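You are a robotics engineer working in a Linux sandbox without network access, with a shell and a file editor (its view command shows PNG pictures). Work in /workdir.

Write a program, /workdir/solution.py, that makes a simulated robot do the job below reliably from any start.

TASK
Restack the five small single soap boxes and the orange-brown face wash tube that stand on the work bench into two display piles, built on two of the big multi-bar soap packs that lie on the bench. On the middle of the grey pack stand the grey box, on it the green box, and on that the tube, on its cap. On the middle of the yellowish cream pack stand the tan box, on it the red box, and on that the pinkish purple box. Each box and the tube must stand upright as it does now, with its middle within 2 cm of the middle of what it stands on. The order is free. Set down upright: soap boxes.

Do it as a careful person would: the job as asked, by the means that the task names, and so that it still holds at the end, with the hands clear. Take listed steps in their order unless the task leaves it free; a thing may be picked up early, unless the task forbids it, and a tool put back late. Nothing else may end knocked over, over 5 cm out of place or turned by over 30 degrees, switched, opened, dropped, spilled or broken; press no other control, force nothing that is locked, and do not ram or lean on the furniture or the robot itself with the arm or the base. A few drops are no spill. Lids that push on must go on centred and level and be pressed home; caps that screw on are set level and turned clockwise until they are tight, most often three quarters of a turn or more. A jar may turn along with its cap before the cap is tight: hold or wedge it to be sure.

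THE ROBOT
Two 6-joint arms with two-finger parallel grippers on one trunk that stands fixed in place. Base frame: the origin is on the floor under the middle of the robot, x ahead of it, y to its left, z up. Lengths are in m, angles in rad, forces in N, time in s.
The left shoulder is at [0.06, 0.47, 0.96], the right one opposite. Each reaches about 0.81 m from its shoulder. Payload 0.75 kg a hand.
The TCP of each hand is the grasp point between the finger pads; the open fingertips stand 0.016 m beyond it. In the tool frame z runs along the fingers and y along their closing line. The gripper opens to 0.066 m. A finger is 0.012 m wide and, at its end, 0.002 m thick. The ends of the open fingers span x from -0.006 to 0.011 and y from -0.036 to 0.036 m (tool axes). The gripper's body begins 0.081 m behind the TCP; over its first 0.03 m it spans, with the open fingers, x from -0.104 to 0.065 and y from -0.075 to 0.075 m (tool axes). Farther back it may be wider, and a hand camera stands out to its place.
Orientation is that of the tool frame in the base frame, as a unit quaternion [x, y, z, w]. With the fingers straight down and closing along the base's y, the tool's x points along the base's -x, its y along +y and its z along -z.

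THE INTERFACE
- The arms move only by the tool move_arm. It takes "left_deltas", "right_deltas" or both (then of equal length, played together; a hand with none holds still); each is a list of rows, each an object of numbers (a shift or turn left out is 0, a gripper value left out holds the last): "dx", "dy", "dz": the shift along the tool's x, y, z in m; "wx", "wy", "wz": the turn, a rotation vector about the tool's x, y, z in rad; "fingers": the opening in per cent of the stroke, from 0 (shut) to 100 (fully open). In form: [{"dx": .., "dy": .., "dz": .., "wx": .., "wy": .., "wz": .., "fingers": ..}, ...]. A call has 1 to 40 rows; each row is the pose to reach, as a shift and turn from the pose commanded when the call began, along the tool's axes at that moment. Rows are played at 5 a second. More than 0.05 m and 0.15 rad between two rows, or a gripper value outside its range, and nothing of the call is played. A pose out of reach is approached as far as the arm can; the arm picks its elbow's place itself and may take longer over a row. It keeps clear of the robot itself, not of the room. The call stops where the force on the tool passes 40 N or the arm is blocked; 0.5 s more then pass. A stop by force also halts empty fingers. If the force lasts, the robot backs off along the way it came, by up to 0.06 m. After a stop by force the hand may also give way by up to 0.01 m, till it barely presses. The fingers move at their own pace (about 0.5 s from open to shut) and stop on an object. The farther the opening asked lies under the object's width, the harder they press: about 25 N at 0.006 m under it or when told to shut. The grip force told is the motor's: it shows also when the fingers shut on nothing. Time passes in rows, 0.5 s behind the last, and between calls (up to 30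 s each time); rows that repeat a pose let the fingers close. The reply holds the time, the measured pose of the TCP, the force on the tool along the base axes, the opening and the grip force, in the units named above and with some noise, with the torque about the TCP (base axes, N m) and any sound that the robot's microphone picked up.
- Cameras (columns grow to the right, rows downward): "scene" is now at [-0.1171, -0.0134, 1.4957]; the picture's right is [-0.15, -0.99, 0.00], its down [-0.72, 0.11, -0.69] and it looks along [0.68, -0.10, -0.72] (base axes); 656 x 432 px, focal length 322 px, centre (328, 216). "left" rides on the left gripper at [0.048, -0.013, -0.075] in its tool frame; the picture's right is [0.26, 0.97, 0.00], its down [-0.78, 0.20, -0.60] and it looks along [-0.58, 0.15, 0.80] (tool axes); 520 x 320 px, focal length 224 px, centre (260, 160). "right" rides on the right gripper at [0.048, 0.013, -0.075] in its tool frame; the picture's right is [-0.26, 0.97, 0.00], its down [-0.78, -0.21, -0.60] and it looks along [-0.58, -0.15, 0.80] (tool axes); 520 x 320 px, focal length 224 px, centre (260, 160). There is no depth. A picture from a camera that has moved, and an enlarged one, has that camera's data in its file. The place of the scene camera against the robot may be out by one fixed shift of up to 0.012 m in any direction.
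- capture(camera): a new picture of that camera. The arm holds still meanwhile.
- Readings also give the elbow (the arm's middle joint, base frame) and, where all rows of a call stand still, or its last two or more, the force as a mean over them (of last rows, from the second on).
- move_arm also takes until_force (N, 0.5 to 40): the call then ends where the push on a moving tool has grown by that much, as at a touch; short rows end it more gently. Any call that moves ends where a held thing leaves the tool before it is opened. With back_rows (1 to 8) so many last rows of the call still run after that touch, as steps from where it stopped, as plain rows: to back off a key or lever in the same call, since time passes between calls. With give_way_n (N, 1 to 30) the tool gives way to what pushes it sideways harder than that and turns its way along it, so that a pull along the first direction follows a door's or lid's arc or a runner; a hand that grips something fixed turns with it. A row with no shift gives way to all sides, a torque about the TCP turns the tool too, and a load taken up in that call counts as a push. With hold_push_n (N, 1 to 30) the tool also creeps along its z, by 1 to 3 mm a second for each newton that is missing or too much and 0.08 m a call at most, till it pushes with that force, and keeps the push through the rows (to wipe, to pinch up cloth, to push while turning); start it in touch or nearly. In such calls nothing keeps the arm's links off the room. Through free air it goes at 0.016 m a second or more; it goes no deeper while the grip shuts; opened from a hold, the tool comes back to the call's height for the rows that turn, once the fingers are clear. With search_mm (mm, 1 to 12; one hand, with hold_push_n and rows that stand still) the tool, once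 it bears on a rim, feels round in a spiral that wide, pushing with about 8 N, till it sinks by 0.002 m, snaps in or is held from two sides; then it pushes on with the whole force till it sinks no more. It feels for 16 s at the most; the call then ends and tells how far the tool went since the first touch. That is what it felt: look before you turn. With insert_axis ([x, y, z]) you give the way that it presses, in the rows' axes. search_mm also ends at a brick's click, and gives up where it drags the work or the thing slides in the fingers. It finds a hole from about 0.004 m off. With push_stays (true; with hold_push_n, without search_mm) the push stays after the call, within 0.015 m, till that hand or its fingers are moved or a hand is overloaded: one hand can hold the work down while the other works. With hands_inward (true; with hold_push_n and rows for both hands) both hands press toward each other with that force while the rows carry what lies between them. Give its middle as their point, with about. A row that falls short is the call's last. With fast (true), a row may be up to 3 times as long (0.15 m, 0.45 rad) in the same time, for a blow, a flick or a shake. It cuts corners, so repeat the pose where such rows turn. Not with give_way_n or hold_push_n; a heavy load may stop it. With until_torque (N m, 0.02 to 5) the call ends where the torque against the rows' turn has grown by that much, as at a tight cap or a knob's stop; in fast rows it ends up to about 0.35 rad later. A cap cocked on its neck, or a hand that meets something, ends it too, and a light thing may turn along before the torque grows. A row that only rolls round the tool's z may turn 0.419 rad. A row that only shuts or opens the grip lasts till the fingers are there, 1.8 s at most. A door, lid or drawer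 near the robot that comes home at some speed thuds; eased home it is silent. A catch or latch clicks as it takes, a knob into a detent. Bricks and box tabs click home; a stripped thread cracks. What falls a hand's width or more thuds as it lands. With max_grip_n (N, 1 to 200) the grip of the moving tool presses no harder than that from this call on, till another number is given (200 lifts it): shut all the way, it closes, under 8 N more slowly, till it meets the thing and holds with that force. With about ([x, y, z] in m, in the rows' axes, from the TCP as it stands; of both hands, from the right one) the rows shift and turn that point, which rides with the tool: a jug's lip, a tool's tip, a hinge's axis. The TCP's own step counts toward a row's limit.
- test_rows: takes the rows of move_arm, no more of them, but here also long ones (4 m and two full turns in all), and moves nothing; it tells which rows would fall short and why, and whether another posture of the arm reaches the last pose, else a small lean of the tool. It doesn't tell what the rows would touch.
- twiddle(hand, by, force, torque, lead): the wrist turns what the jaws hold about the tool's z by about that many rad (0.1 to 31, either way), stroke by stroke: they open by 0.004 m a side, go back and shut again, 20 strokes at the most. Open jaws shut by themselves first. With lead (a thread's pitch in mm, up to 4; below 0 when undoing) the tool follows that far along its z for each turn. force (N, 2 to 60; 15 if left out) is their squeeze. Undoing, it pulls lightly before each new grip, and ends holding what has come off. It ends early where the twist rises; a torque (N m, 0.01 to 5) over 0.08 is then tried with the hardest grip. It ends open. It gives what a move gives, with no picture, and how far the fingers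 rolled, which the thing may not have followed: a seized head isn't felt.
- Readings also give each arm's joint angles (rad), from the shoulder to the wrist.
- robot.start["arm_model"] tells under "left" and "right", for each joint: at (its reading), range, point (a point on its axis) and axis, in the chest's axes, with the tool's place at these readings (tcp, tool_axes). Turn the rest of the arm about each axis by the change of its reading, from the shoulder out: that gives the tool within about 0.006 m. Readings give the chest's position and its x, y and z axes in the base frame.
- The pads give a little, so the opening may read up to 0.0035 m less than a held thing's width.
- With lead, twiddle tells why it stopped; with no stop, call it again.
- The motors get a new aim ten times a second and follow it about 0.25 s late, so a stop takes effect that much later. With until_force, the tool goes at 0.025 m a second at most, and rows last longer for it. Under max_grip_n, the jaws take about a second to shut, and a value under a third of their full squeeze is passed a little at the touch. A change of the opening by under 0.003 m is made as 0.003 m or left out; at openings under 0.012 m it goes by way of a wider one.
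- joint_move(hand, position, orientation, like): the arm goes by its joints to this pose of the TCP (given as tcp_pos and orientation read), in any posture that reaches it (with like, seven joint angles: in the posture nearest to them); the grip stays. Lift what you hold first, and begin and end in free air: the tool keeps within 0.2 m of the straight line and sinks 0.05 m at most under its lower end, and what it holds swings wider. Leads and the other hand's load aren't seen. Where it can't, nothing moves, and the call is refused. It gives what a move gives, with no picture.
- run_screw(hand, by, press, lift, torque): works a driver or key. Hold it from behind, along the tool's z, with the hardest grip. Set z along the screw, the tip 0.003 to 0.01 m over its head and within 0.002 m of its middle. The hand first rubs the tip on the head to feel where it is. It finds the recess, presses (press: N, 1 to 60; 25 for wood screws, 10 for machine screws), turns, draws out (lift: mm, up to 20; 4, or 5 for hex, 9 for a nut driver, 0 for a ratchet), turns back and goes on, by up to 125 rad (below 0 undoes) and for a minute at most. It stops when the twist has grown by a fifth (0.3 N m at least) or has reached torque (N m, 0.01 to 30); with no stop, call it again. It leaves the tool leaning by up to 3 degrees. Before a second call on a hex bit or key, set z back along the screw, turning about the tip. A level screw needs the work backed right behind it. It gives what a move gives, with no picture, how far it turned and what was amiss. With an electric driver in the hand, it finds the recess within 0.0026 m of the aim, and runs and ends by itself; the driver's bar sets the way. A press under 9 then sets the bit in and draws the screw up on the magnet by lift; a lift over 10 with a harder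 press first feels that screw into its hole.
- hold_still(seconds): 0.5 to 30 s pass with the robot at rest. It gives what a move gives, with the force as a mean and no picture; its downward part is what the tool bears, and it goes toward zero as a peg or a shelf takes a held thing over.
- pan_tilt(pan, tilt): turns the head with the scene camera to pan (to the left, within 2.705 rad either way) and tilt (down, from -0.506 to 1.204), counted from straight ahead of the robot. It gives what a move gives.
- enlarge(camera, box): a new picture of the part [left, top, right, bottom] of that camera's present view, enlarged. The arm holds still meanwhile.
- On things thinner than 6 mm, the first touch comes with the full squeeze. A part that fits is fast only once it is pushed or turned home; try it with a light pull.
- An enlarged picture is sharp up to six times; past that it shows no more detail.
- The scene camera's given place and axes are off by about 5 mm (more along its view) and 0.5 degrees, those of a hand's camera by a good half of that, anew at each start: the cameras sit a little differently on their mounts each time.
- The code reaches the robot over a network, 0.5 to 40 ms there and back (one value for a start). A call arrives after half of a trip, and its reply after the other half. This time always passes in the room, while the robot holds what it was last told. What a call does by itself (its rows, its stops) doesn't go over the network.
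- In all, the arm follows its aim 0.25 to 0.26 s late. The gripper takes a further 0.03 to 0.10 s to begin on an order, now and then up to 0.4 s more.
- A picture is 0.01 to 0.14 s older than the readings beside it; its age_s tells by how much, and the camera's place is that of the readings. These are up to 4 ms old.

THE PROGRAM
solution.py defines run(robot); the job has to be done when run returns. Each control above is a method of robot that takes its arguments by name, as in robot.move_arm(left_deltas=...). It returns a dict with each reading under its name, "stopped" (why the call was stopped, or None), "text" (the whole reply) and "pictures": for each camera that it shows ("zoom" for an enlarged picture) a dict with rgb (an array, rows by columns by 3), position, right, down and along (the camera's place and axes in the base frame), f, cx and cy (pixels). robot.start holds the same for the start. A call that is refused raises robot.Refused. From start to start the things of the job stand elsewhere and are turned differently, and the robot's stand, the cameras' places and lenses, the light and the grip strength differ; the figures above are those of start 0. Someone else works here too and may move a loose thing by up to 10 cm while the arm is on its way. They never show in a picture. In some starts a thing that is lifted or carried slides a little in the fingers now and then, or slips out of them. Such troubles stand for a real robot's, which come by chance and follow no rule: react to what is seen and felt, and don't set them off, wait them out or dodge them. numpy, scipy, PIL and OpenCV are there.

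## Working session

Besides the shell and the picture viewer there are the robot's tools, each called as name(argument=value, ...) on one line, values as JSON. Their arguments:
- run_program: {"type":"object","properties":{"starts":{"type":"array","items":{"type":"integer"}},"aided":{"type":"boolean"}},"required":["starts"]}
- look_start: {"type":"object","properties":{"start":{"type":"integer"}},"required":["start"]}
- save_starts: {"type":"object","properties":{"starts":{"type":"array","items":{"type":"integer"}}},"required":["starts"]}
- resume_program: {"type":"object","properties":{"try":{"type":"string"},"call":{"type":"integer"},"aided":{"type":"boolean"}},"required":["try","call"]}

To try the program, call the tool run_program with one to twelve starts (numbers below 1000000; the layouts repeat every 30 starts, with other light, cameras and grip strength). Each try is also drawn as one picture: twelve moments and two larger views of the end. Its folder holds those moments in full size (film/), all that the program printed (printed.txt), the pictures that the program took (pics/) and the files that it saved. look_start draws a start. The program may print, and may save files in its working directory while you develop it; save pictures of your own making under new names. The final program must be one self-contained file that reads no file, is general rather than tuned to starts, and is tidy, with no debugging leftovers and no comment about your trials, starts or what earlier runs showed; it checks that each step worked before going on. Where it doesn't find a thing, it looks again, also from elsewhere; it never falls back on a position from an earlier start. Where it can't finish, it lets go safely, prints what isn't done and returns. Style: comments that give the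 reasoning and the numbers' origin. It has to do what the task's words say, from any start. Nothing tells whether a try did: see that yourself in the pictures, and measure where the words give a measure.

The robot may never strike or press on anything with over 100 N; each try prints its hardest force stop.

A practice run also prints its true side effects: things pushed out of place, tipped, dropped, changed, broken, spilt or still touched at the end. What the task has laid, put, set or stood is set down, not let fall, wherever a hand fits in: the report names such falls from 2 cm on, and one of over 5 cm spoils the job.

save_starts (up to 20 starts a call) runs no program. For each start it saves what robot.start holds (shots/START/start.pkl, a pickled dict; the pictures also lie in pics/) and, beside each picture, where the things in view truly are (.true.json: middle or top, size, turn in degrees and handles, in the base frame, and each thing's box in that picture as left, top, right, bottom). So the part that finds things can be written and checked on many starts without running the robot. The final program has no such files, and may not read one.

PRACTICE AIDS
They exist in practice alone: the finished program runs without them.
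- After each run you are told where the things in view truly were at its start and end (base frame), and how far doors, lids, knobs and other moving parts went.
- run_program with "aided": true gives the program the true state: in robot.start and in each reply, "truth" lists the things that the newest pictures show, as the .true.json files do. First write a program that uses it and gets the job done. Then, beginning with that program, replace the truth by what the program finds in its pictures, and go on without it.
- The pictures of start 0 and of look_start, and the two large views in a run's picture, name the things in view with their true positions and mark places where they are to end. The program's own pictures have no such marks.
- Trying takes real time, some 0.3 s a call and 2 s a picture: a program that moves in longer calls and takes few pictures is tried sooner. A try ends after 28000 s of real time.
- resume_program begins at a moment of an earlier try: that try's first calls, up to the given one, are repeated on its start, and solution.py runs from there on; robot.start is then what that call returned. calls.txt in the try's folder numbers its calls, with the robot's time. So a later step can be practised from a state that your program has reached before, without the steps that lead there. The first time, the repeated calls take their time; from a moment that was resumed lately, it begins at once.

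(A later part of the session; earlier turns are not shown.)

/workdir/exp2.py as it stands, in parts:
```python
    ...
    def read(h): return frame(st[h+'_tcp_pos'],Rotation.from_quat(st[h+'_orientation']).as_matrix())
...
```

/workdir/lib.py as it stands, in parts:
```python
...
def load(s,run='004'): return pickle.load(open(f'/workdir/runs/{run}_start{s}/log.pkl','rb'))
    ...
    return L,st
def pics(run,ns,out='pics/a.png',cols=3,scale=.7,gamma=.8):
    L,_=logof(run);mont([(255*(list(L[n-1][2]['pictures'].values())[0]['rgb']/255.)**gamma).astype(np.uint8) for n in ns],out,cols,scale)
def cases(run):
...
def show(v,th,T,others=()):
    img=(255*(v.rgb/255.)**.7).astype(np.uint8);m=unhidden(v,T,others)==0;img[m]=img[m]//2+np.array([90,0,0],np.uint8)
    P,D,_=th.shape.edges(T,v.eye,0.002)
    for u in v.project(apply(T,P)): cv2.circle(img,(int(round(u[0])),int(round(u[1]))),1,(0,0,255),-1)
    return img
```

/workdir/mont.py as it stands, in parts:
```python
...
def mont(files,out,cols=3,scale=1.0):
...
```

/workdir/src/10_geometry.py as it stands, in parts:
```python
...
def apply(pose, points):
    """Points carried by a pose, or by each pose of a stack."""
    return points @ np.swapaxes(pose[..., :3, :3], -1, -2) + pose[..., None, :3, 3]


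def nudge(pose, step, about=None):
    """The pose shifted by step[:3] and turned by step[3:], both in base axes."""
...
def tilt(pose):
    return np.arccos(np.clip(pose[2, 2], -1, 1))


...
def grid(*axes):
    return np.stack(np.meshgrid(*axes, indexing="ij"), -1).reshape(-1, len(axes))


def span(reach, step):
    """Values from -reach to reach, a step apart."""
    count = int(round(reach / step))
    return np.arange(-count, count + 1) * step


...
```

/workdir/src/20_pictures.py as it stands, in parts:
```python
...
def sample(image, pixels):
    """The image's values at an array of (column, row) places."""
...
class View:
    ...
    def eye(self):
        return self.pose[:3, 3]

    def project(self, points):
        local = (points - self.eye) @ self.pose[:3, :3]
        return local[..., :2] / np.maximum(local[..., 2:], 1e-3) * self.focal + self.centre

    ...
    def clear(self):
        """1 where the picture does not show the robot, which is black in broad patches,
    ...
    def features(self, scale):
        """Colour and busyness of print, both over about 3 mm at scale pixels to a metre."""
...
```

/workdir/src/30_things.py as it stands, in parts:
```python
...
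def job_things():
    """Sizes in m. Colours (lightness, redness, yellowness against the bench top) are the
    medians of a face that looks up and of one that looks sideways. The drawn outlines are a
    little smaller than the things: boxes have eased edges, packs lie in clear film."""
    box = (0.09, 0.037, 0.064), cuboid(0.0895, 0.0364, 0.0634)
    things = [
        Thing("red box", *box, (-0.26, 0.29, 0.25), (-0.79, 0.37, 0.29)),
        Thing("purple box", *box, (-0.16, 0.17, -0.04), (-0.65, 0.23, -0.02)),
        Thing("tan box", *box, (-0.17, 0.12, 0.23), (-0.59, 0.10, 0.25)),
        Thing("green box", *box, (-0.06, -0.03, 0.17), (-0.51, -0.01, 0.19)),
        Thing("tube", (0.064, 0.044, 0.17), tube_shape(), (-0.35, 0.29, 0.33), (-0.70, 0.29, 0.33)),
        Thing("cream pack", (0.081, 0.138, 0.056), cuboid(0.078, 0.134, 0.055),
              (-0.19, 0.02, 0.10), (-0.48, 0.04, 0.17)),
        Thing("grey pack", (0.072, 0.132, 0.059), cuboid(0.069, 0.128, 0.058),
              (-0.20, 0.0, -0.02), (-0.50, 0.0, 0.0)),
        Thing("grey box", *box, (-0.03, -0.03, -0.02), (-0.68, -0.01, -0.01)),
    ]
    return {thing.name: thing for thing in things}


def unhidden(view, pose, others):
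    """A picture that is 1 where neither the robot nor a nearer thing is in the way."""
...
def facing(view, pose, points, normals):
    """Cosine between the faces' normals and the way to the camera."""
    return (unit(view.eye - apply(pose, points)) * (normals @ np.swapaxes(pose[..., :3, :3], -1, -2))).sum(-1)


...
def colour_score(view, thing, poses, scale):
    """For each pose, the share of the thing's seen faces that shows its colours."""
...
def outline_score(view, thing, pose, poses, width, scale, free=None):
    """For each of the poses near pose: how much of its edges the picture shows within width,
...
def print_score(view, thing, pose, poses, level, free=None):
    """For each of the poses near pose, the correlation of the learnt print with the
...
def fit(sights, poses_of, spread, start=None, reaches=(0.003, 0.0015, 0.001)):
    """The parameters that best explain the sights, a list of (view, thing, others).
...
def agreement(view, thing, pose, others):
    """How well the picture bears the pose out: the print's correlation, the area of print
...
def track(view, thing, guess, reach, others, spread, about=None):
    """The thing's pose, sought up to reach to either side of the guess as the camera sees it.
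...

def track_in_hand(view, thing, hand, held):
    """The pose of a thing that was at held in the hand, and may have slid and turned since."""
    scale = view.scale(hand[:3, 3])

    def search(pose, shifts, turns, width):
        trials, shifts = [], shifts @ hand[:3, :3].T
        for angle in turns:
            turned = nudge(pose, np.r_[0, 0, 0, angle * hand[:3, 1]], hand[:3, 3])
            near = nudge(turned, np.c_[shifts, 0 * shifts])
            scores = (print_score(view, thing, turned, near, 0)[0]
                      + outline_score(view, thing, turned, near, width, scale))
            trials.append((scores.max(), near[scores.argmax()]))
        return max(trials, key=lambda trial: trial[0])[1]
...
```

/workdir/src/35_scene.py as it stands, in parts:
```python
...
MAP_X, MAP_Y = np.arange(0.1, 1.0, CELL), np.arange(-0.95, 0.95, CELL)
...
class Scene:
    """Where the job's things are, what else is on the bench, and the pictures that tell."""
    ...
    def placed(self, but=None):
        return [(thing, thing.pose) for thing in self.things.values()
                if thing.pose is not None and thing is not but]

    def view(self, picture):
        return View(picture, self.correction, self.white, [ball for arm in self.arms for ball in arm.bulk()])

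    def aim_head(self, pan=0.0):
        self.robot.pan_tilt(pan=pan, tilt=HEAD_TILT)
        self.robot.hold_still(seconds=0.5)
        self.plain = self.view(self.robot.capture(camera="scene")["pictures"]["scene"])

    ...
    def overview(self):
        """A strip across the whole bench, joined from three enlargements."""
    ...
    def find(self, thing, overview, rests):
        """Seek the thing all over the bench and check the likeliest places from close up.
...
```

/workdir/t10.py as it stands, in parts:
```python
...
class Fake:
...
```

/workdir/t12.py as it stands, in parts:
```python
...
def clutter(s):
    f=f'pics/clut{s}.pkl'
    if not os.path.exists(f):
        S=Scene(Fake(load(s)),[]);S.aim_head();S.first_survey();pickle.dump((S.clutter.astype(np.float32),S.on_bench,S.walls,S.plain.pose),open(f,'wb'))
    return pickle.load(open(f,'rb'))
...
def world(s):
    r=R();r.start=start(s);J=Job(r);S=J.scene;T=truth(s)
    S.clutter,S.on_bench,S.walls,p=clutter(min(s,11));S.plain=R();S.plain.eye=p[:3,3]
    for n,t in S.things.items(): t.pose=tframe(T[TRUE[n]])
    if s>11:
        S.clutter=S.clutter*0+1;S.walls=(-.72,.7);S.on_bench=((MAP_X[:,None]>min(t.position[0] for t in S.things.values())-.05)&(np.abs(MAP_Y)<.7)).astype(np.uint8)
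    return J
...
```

run_program(starts=[0,1], aided=true)

```text
start 0: the program ran to its end; ended at 303 s after 319 calls; force stops 0; side effects: clay tube is still touched; picture: runs/009_start0/film.png
truly, at the start (base frame, m): menthol soap box middle [0.377, -0.016, 0.882], turned 90.0 degrees; dusty rose soap pack middle [0.574, 0.137, 0.879], turned 41.0 degrees; shea soap box middle [0.471, -0.322, 0.882], turned 90.0 degrees; dusty lemon soap pack middle [0.536, -0.131, 0.878], turned 138.0 degrees; aloe soap box middle [0.446, 0.018, 0.882], turned 90.0 degrees; tulsi soap box middle [0.564, -0.326, 0.882], turned 90.0 degrees; honey soap box middle [0.436, -0.502, 0.882], turned 90.0 degrees; clay face wash tube middle [0.486, 0.326, 0.935], turned -5.0 degrees
truly, at the end (base frame, m): menthol soap box middle [0.577, 0.136, 0.941], turned 131.0 degrees; dusty rose soap pack middle [0.574, 0.137, 0.879], turned 41.0 degrees; shea soap box middle [0.535, -0.131, 0.938], turned -146.0 degrees; dusty lemon soap pack middle [0.536, -0.131, 0.878], turned 138.0 degrees; aloe soap box middle [0.58, 0.136, 1.005], turned 116.0 degrees; tulsi soap box middle [0.536, -0.13, 1.002], turned 41.0 degrees; honey soap box middle [0.538, -0.13, 1.066], turned -139.0 degrees; clay face wash tube middle [0.564, 0.139, 1.241], turned -80.0 degrees; dusty aqua soap pack middle [0.72, -0.05, 0.878], turned 90.0 degrees
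truly, parts that move: stamp's sprung foot slides from 0 (shut) to 12 (open) mm: -0 at the start, -0 to -0 on the way, -0 at the end; kitchen scale tare button slides from 0 (shut) to 2 (open) mm: -0 at the start, -0 to -0 on the way, -0 at the end; top pedestal drawer slides from 0 (shut) to 455 (open) mm: 0 at the start, 0 to 0 on the way, 0 at the end; scan key slides from 0 (shut) to 2 (open) mm: -0 at the start, -0 to -0 on the way, -0 at the end; spray bottle trigger turns from 0 (shut) to 20 (open) degrees: -0 at the start, -0 to -0 on the way, -0 at the end
1.1 -0.2 -0.3 -1.7 -0.2 -0. ] [-8.5 10.9  1.4  1.7  0.4 -3.2]
239 233.8 PICK left green box lean 38 head -89 [0. 0. 0.] 0.066
242 236.8   sight green box [-0.2 0.0 -0.6|0.0 0.0 -0.0] m0.71 a54 o0.78
244 238.5   sight green box [-0.2 0.3 -0.2|0.0 0.0 -0.0] m0.79 a41 o0.75
246 240.2   sight green box [-0.2 0.2 -0.1|0.0 0.0 -0.0] m0.82 a22 o0.70
249 242.4   load [-0.1 -0.1 0.4|0.2 -0.1 -0.0] m0.88 a22 o0.67 w36.4 err [-1.4 -0.7 -0.6] tilt 0/0.2
251 244.4   load [0.0 -0.2 -0.2|-0.0 -0.1 -0.0] m0.88 a22 o0.68 w36.4 err [-1.7 -0.3 -0.5] tilt 1/0.7
253 247.3   load [0.0 0.1 -0.3|0.0 -0.1 0.0] m0.85 a21 o0.67 w36.4 err [-2.4  0.  -0.2] tilt 0/0.3
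255 250.4   load [-0.7 0.2 0.5|0.0 0.4 -0.0] m0.90 a22 o0.57 w36.4 err [-2.9 -0.1 -0. ] tilt 0/0.5
257 250.4 PUT [ 574.3  151.9 1004.5]
258 250.4   watch [-0.1 0.3 0.2|0.0 -0.1 0.0] m0.70 a53 o0.74 err [-2.9  0.3  0.2] tilt 0/0.5 [ 575.3  151.9 1033.2]
260 252.4   load [0.4 0.2 -0.2|-0.0 -0.2 -0.0] m0.91 a21 o0.59 w36.4 err [-2.4  1.2  0.1] tilt 0/0.3
261 252.4   watch [-0.6 -0.3 0.4|-0.0 -0.0 0.0] m0.64 a53 o0.69 err [-3.1  1.   0.5] tilt 0/0.2 [ 574.2  152.6 1021.5]
264 255.0   load [0.5 0.1 0.2|0.0 -0.0 -0.0] m0.92 a21 o0.57 w36.4 err [-3.6  1.   0.7] tilt 0/0.3
265 255.0   watch [-0.6 -0.3 0.4|-0.0 0.0 -0.0] m0.67 a52 o0.68 err [-4.2  0.7  1.1] tilt 0/0.3 [ 573.   152.3 1012.1]
269 259.8   letgo [1.2 -0.6 1.0|-0.7 -0.2 0.2]
274 269.5 !! truth: green box moved [0.578, 0.137, 1.011] -> [0.58, 0.136, 1.005] yaw 116.0->116.0 tilt 0
281 269.5 plan tube -> tube 1.1 48
284 274.8   sight tube [1.2 0.1 0.7|0.1 0.0 0.0] m0.63 a47 o0.81 dq [ 1.1 -0.1 -0.4 -1.6 -0.1 -0. ] [-9.8 10.9  1.9  1.5  0.1 -3.6]
284 274.8 PICK left tube lean 75 head -4 [0. 0. 5.] 0.066
287 278.7   sight tube [-2.6 -0.2 -3.9|0.2 0.5 -0.2] m0.61 a41 o0.69
289 280.7   sight tube [0.0 0.0 0.2|0.0 -0.0 -0.0] m0.60 a36 o0.67
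291 282.6   sight tube [1.0 -0.6 0.4|-0.0 -0.1 -0.1] m0.51 a30 o0.61
294 285.5   load [2.9 3.3 -0.0|-0.8 3.6 -0.8] m0.57 a29 o0.59 w31.8 err [-5.1  0.7 -2.7] tilt 0/3.6
296 288.5   load [4.5 -0.3 -0.4|-0.4 2.1 -0.3] m0.51 a27 o0.59 w31.8 err [-7.1 -0.3 -7.4] tilt 0/5.7
298 297.3   load [9.7 -0.2 4.8|-0.2 16.1 -1.1] m0.53 a21 o0.55 w31.6 err [ -3.1   0.8 -16.3] tilt 4/17.5
Trouble: the tube can't be set down there as it is held.
Trouble: the tube can't be set down there as it is held.
Trouble: the tube can't be set down there as it is held.
Trouble: the tube can't be set down there as it is held.
319 297.3 real 369 s, cpu 52 s, pictures 197

start 1: the program ran to its end; ended at 324 s after 374 calls; force stops 0; side effects: none; picture: runs/009_start1/film.png
truly, at the start (base frame, m): menthol soap box middle [0.385, 0.236, 0.882], turned 90.0 degrees; dusty rose soap pack middle [0.476, 0.096, 0.879], turned 117.0 degrees; shea soap box middle [0.388, -0.039, 0.882], turned 90.0 degrees; dusty lemon soap pack middle [0.5, -0.134, 0.878], turned 3.0 degrees; aloe soap box middle [0.528, 0.317, 0.882], turned 90.0 degrees; tulsi soap box middle [0.4, -0.205, 0.882], turned 90.0 degrees; honey soap box middle [0.4, -0.32, 0.882], turned 90.0 degrees; clay face wash tube middle [0.528, 0.401, 0.935], turned -170.0 degrees; dusty aqua soap pack middle [0.67, 0.1, 0.878], turned 90.0 degrees
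truly, at the end (base frame, m): menthol soap box middle [0.477, 0.093, 0.941], turned -77.0 degrees; dusty rose soap pack middle [0.476, 0.096, 0.879], turned 117.0 degrees; shea soap box middle [0.502, -0.132, 0.938], turned 62.0 degrees; dusty lemon soap pack middle [0.5, -0.134, 0.878], turned 3.0 degrees; aloe soap box middle [0.48, 0.092, 1.005], turned -77.0 degrees; tulsi soap box middle [0.504, -0.132, 1.002], turned 70.0 degrees; honey soap box middle [0.507, -0.132, 1.066], turned 62.0 degrees; clay face wash tube middle [0.484, 0.082, 1.122], turned 104.0 degrees
truly, parts that move: stamp's sprung foot slides from 0 (shut) to 12 (open) mm: -0 at the start, -0 to -0 on the way, -0 at the end; print key slides from 0 (shut) to 2 (open) mm: -0 at the start, -0 to -0 on the way, -0 at the end; spray bottle trigger turns from 0 (shut) to 20 (open) degrees: -0 at the start, -0 to -0 on the way, -0 at the end; kitchen scale tare button slides from 0 (shut) to 2 (open) mm: -0 at the start, -0 to -0 on the way, -0 at the end; scan key slides from 0 (shut) to 2 (open) mm: -0 at the start, -0 to -0 on the way, -0 at the end; top pedestal drawer slides from 0 (shut) to 455 (open) mm: 0 at the start, 0 to 0 on the way, 0 at the end
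watch [-0.4 0.3 0.5|0.1 -0.0 -0.0] m0.65 a53 o0.75 err [-1.2  1.   0.7] tilt 1/0.4 [ 493.1 -137.3 1083.7]
275 250.2   load [0.1 0.1 -0.1|-0.0 -0.1 -0.0] m0.87 a25 o0.62 w36.5 err [-0.2  0.6  0.6] tilt 0/0.5
276 250.2   watch [-0.3 0.2 0.5|0.1 0.0 -0.0] m0.62 a53 o0.80 err [-0.5  0.8  1.1] tilt 0/0.5 [ 492.8 -137.4 1071.1]
279 254.1   letgo [-0.2 0.8 1.0|0.7 -1.1 -0.3]
283 262.4 !! truth: purple box moved [0.505, -0.132, 1.07] -> [0.507, -0.132, 1.066] yaw 62.0->62.0 tilt 0
290 262.4 plan tube -> tube 1.0 48
293 267.4   sight tube [0.5 0.0 0.0|0.0 0.1 0.2] m0.57 a53 o0.88 dq [-0.9  0.  -0.   4.  -0.6 -3.5] [-15.4 -11.5  -0.3  -1.6   1.5   3.3]
293 267.4 PICK left tube lean 75 head 10 [0. 0. 5.] 0.066
296 271.3   sight tube [-0.7 0.8 -0.8|0.0 0.2 0.0] m0.50 a37 o0.68
299 274.0   sight tube [-0.3 0.1 -0.2|0.1 0.0 -0.0] m0.47 a35 o0.64
301 275.9   sight tube [0.7 0.2 -0.1|0.0 -0.1 -0.0] m0.45 a26 o0.54
303 277.7   load [-0.1 1.2 2.0|-0.3 4.2 -0.9] m0.50 a26 o0.52 w31.5 err [ 0.7  0.5 -0.3] tilt 0/4.3
305 280.4   load [5.1 -0.4 -1.1|-0.3 0.6 -0.4] m0.50 a23 o0.57 w31.5 err [-2.4 -0.4 -4.8] tilt 0/4.9
307 287.8   load [0.0 0.0 0.0|0.0 0.0 0.0] m0.37 a23 o0.57 w31.5 err [-1.8  2.4 -4.4] tilt 2/2.0
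309 291.7   load [-1.3 0.4 2.9|0.5 2.9 0.1] m0.45 a24 o0.60 w31.5 err [-0.9  0.5 -2.4] tilt 4/3.0
312 291.7 PUT [ 468.9   86.6 1121.5]
313 291.7   watch [0.0 0.0 0.0|0.0 0.0 0.0] m0.29 a55 o0.65 err [-0.9  0.5 -3.4] tilt 4/3.0 [ 472.4   85.3 1151.6]
315 295.2   load [-4.6 -0.2 -0.1|0.4 0.3 -0.0] m0.46 a25 o0.61 w31.5 err [-0.3 -0.6  1.5] tilt 7/0.3
316 295.2   watch [0.0 0.0 0.0|0.0 0.0 0.0] m0.23 a55 o0.60 err [-0.3 -0.6  1.5] tilt 7/0.3 [ 468.    85.2 1144.5]
320 300.1   load [-1.6 0.4 0.9|0.1 -0.1 0.1] m0.46 a26 o0.63 w31.5 err [-0.1 -1.1  3.7] tilt 7/0.2
321 300.1   watch [0.0 0.0 0.0|0.0 0.0 0.0] m0.23 a55 o0.54 err [-0.1 -1.1  2.7] tilt 8/0.2 [ 469.2   85.7 1128.7]
322 302.9   letgo [-0.3 -0.2 5.9|-0.7 -0.3 -0.0]
326 310.9 !! truth: tube moved [0.481, 0.093, 1.126] -> [0.484, 0.082, 1.122] yaw 104.0->104.0 tilt 0
330 310.9   still tube False m-0.07 a67 o0.32 err [-3.4 10.9 -0.5] tilt 0/0.0
338 310.9   find tube 0.46 
Trouble: nothing that is left can be found and reached.
350 310.9   find tube 0.47 
Trouble: nothing that is left can be found and reached.
362 310.9   find tube 0.46 
Trouble: nothing that is left can be found and reached.
374 310.9   find tube 0.46 
Trouble: nothing that is left can be found and reached.
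374 310.9 real 420 s, cpu 69 s, pictures 251
```

```bash
cd /workdir; cat > t18.py <<'E'
from lib import *
import sys
ims=[]
for run in sys.argv[1:]:
  for name,n,v,th,a,t in cases(run):
    if th.is_tube:
        if name=='track': T=track(v,th,*a)
        else: T=track_in_hand(v,th,*a)
        img=show(v,th,T); cv2.putText(img,'%s %d'%(name,n),(5,20),0,.6,(255,255,0),2); ims.append(cv2.resize(img,(520,320)))
mont(ims,'pics/a.png',4,.85)
E
python t18.py 009_start0 009_start1; cat mont.py
```

```text
import sys
from PIL import Image
def mont(files,out,cols=3,scale=1.0):
    ims=[Image.open(f).convert('RGB') if isinstance(f,str) else Image.fromarray(f) for f in files]
    w=int(max(i.width for i in ims)*scale);h=int(max(i.height for i in ims)*scale)
    rows=(len(ims)+cols-1)//cols
    M=Image.new('RGB',(w*cols,h*rows))
    for k,i in enumerate(ims):
        if scale!=1: i=i.resize((int(i.width*scale),int(i.height*scale)),Image.LANCZOS)
        M.paste(i,(w*(k%cols),h*(k//cols)))
    M.save(out)
if __name__=='__main__':
    mont(sys.argv[4:],sys.argv[1],int(sys.argv[2]),float(sys.argv[3]))
```

View /workdir/pics/a.png

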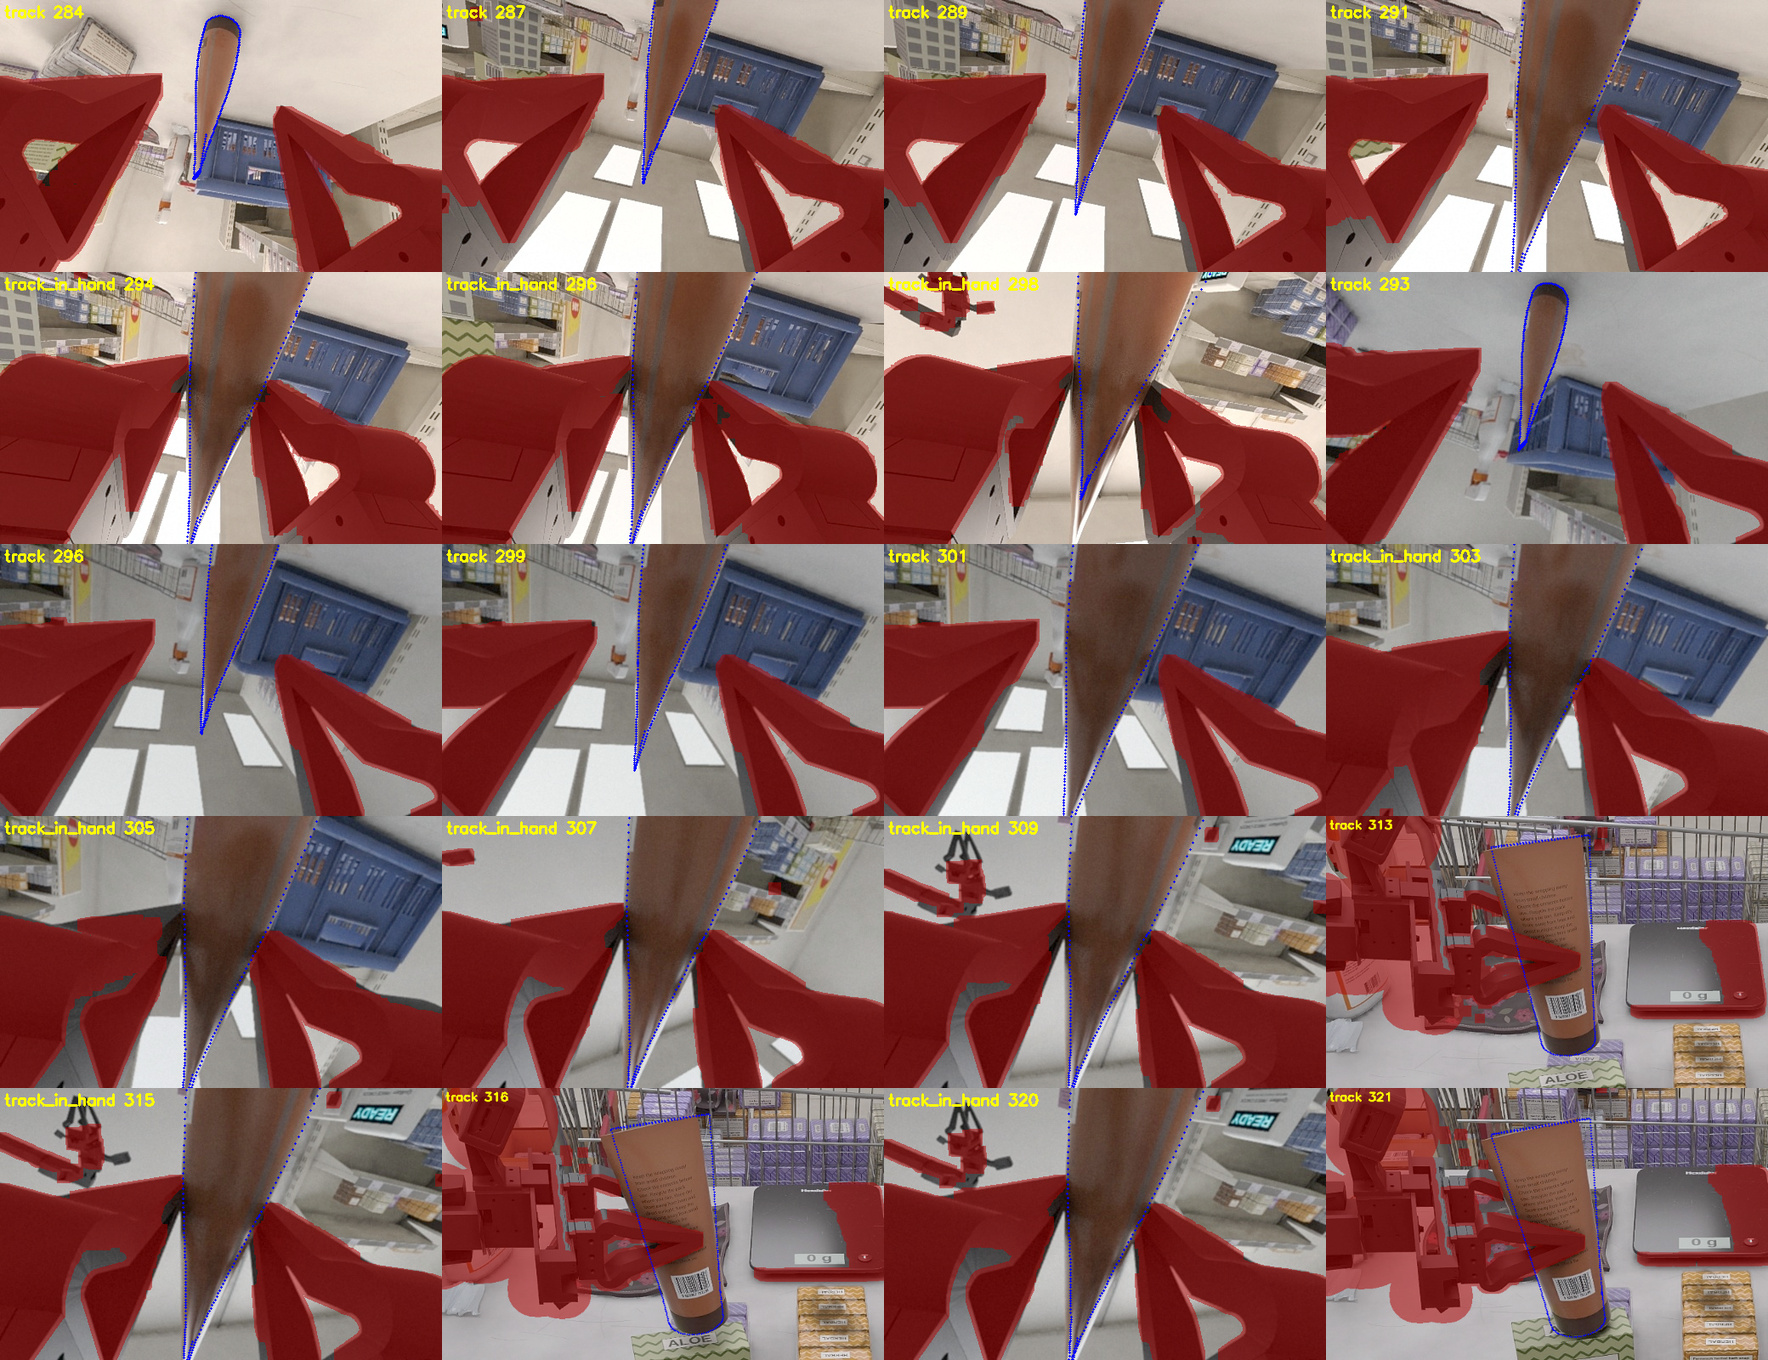

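View /workdir/runs/009_start1/film.png

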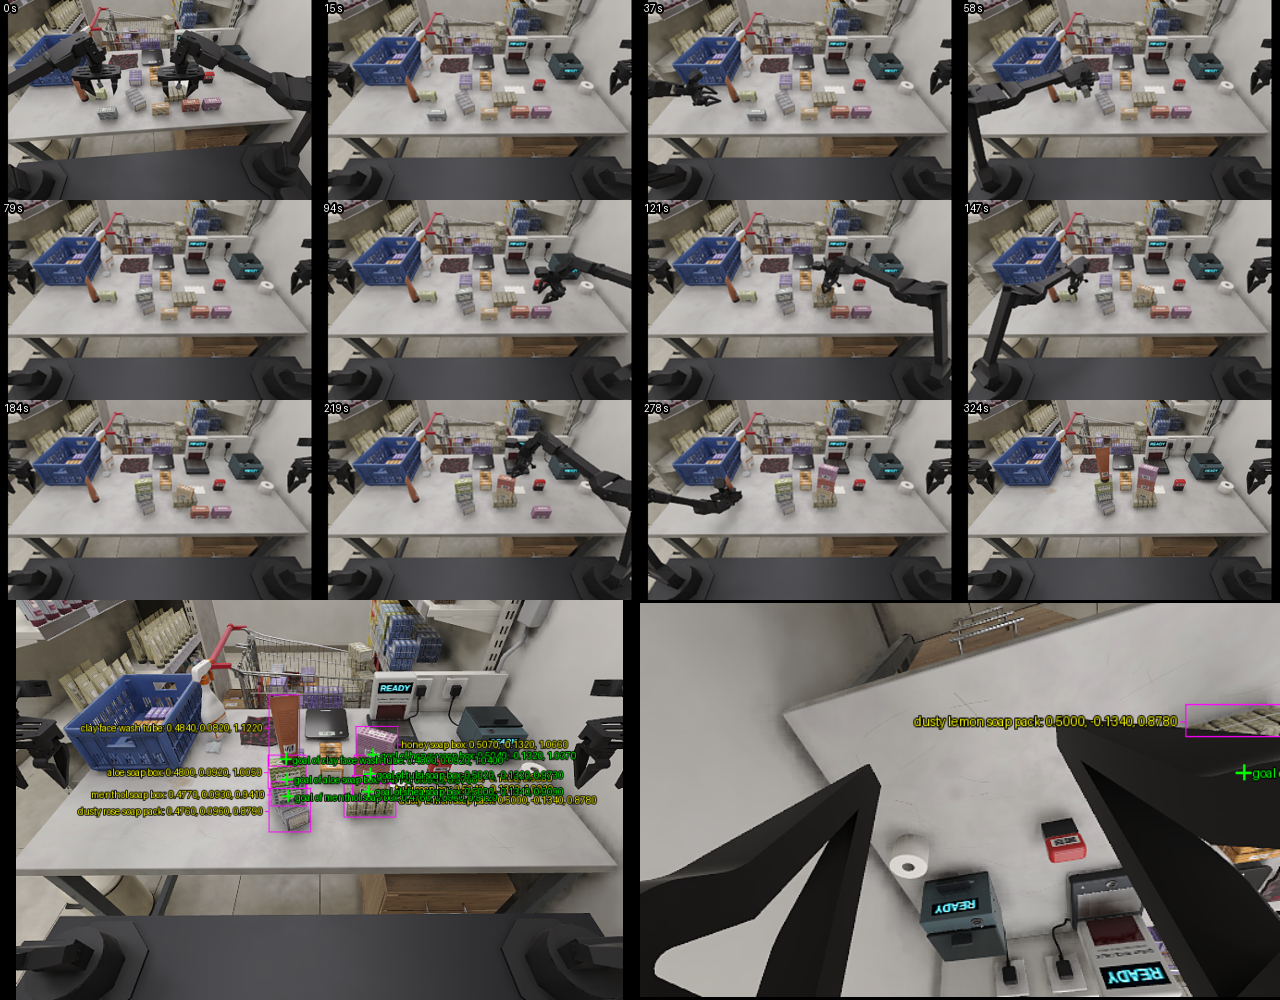

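```bash
cd /workdir; export OMP_NUM_THREADS=1 OPENBLAS_NUM_THREADS=1; cat tr.py; cat > t19.py <<'E'
from t12 import *
def plot(J,size=420):
    img=np.full((300,620,3),255,np.uint8)
    P=lambda p:(int(310-p[1]*size),int(300-(p[0]-0.15)*size))
    cl=J.scene.clutter[:,:,2]<0.005
    for i,j in np.argwhere(cl): cv2.circle(img,P((MAP_X[i],MAP_Y[j])),2,(200,200,200),-1)
    col={'red box':(220,0,0),'purple box':(200,0,200),'tan box':(200,160,90),'green box':(0,170,0),'tube':(255,120,0),'cream pack':(220,220,100),'grey pack':(120,120,120),'grey box':(0,0,0)}
    for t,p in J.scene.placed():
        cv2.fillConvexPoly(img,cv2.convexHull(np.array([P(c) for c in apply(p,t.shape.corners)])),col[t.name])
    return img
if __name__=='__main__':
  ims=[]
  for s in map(int,sys.argv[1:]):
    im=plot(world(s));cv2.putText(im,str(s),(5,25),0,.8,(0,0,255),2);ims.append(im)
  mont(ims,'pics/a.png',3,.8)
E
python t19.py 2 3 4 14 17 22 23 26 6
```

```text
import json,pickle
def truth(s):
    th={}
    for c in ['scene','left','right']:
        for t in json.load(open(f'/workdir/shots/{s}/pics/000_{c}.true.json'))['things']:
            th[t['name']]=t
    return th
def start(s): return pickle.load(open(f'/workdir/shots/{s}/start.pkl','rb'))
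```

View /workdir/pics/a.png

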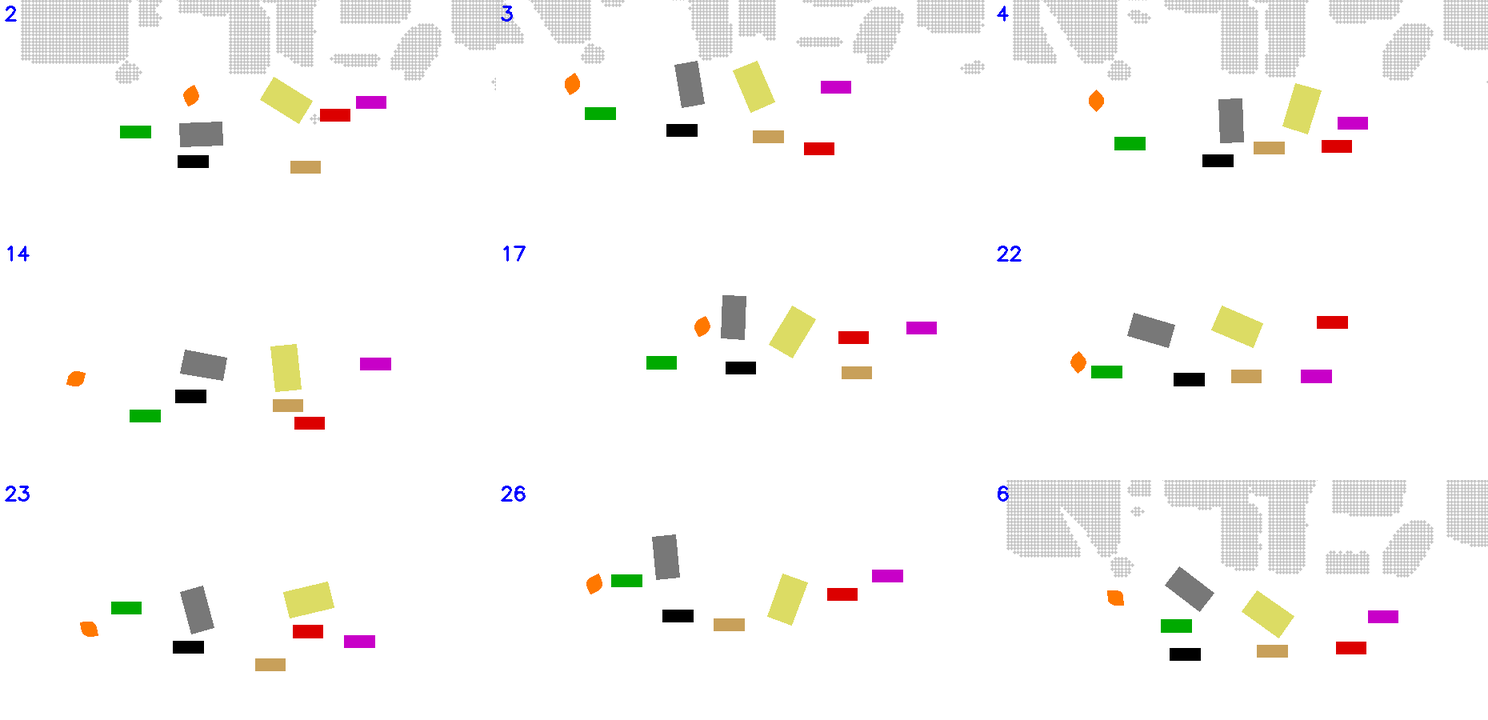

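```bash
cd /workdir; export OMP_NUM_THREADS=1 OPENBLAS_NUM_THREADS=1; python - <<'E'
import re
p='src/30_things.py';s=open(p).read()
a=s.index('\n\n\n\ndef track_in_hand');
s=s[:a].rstrip('\n')+'''


def track_in_hand(view, thing, hand, held, others):
    """The pose of a thing that was at held in the hand, and may have slid and turned since."""
    scale, free = view.scale(hand[:3, 3]), unhidden(view, hand @ held, others)

    def search(pose, shifts, turns, width):
        trials, shifts = [], shifts @ hand[:3, :3].T
        for angle in turns:
            turned = nudge(pose, np.r_[0, 0, 0, angle * hand[:3, 1]], hand[:3, 3])
            near = nudge(turned, np.c_[shifts, 0 * shifts])
            scores = outline_score(view, thing, turned, near, width, scale, free)
            if not thing.is_tube:
                scores += print_score(view, thing, turned, near, 0, free)[0]
            trials.append((scores.max(), near[scores.argmax()]))
        return max(trials, key=lambda trial: trial[0])[1]

    def refine(pose):
        pose = search(pose, grid(span(0.004, 0.002), span(0.003, 0.0015), span(0.004, 0.002)), span(0.05, 0.025), 0.0015)
        local = np.linalg.inv(hand) @ pose
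        step = fit([(view, thing, others)], lambda step: [hand @ nudge(local, step)],
                   np.array([0.003, 0.002, 0.003, give, 0.05, give]))
        pose = hand @ nudge(local, step)
        match, _, outline = agreement(view, thing, pose, others)
        return (outline if thing.is_tube else match), pose

    # The pads centre the thing and square it up: a box firmly, the tube's round sides less so.
    give = 0.005 if thing.is_tube else 0.003
    if not thing.is_tube:
        held = nudge(held, np.r_[0, 0, 0, np.cross(held[:3, 1], [0, np.sign(held[1, 1]), 0])])
    found = [refine(hand @ held)]
    if found[0][0] < 0.6 or thing.is_tube:
        found.append(refine(search(hand @ held, grid(span(0.025, 0.0025), [0], span(0.025, 0.0025)),
                                   span(0.7, 0.07), 0.0025)))
    return max(found, key=lambda result: result[0])[1]
'''
open(p,'w').write(s)
E
cat > t18.py <<'E'
from lib import *
import sys,time
ims=[]
np.set_printoptions(suppress=True,precision=1)
for run in sys.argv[1:]:
  for name,n,v,th,a,t in cases(run):
    if th.is_tube:
        if name=='track_in_hand': hand=a[0];held=a[1]
        elif v.size[0]>600:
            t0=time.time()
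            T=track_in_hand(v,th,a[0]@np.linalg.inv(held),held,a[2])
            print(n,np.degrees(tilt(T)),t['tilt'],(T[:3,3]-t['centre'])*1e3,agreement(v,th,T,a[2]),colour_score(v,th,T[None],v.scale(T[:3,3]))*100,time.time()-t0)
            img=show(v,th,T); ims.append(img)
mont(ims,'pics/a.png',3,.85)
E
python t18.py 009_start1
```

```text
313 4.1195527508674665 4 [-7.9 -5.2 -2.2] (0.41893935203552246, 0.005454307422041893, 0.761394739151001) [17.4] 0.6683013439178467
316 7.245187561812956 7 [-7.8 -5.4 -2.3] (0.39557114243507385, 0.005463187582790852, 0.7771711349487305) [17.2] 0.6513607501983643
321 7.359222168806064 8 [-11.9  -5.3   0.2] (0.33778631687164307, 0.005408467259258032, 0.7698807716369629) [17.1] 0.5322890281677246
```

View /workdir/pics/a.png

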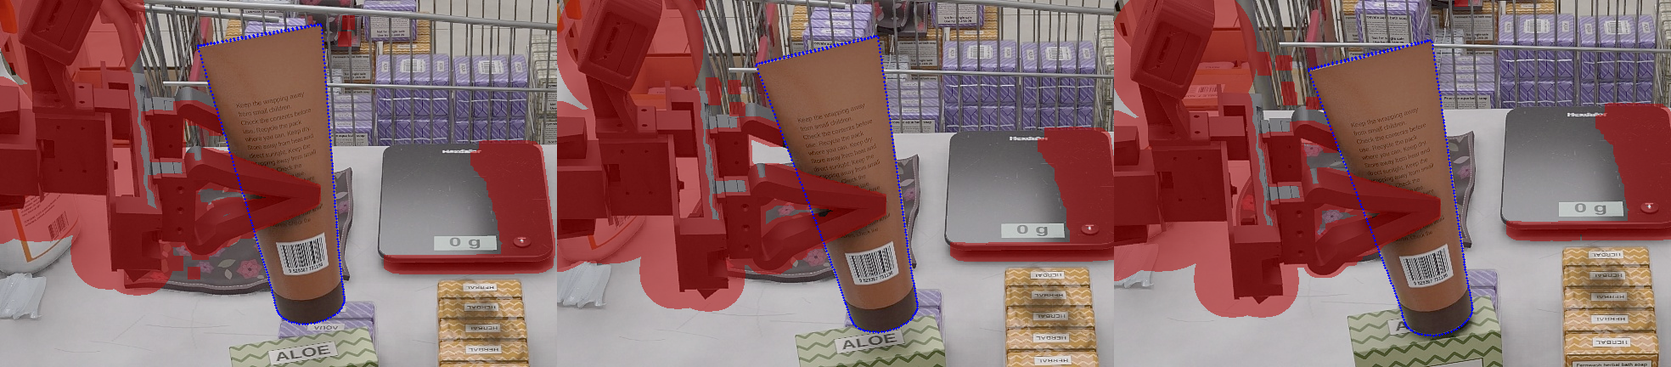

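```bash
cd /workdir; export OMP_NUM_THREADS=1 OPENBLAS_NUM_THREADS=1; cat > t20.py <<'E'
from t10 import *
np.set_printoptions(suppress=True,precision=2)
def col(v,th,T):
    px=v.project(apply(T,th.spots));w=(facing(v,T,th.spots,th.spot_normals)>.3)&(sample(v.clear(),px)>.9)
    return np.median(sample(v.features(v.scale(T[:3,3])),px)[w],0)
for name,n,v,th,a,t in cases('009_start1'):
    if name=='track' and v.size[0]>600 and (th.is_tube or n%3==0): print(th.name,col(v,th,a[0]),th.colours[0],colour_score(v,th,a[0][None],v.scale(a[0][:3,3])))
for s in range(12):
    S=Scene(Fake(load(s)),[]);S.aim_head();ov=S.overview();th=S.things['tube'];v=S.find(th,ov,[np.eye(3)])
    print(s,col(v,th,th.pose),col(ov,th,th.pose),'%.2f'%th.score,colour_score(v,th,th.pose[None],v.scale(th.position)))
E
python t20.py
```

```text
red box [-0.71  0.32  0.24  0.09] [-0.79  0.37  0.29] [0.48]
purple box [-0.54  0.18 -0.05  0.09] [-0.65  0.23 -0.02] [0.41]
purple box [-0.56  0.18 -0.05  0.09] [-0.65  0.23 -0.02] [0.4]
purple box [-0.59  0.19 -0.04  0.1 ] [-0.65  0.23 -0.02] [0.42]
tube [-0.83  0.42  0.47  0.08] [-0.7   0.29  0.33] [0.13]
tube [-0.82  0.42  0.46  0.08] [-0.7   0.29  0.33] [0.16]
tube [-0.82  0.41  0.45  0.08] [-0.7   0.29  0.33] [0.18]
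0 [-0.67  0.28  0.29  0.11] [-0.68  0.29  0.31  0.09] 1.16 [0.49]
1 [-0.71  0.34  0.38  0.04] [-0.71  0.34  0.39  0.03] 1.13 [0.32]
2 [-0.73  0.31  0.28  0.11] [-0.75  0.31  0.29  0.1 ] 1.00 [0.32]
3 [-0.68  0.26  0.27  0.1 ] [-0.66  0.25  0.26  0.11] 1.21 [0.39]
4 [-0.66  0.3   0.39  0.04] [-0.65  0.3   0.39  0.04] 1.21 [0.41]
5 [-0.69  0.25  0.29  0.11] [-0.7   0.26  0.28  0.11] 1.08 [0.38]
6 [-0.63  0.23  0.28  0.07] [-0.62  0.22  0.28  0.06] 1.02 [0.45]
7 [-0.68  0.3   0.37  0.04] [-0.66  0.3   0.39  0.03] 1.07 [0.36]
8 [-0.77  0.26  0.28  0.11] [-0.77  0.26  0.28  0.14] 1.14 [0.33]
9 [-0.73  0.37  0.41  0.05] [-0.74  0.37  0.42  0.06] 1.15 [0.34]
10 [-0.71  0.24  0.25  0.11] [-0.74  0.24  0.26  0.1 ] 1.07 [0.3]
11 [-0.71  0.27  0.27  0.08] [-0.72  0.28  0.27  0.09] 0.96 [0.42]
```

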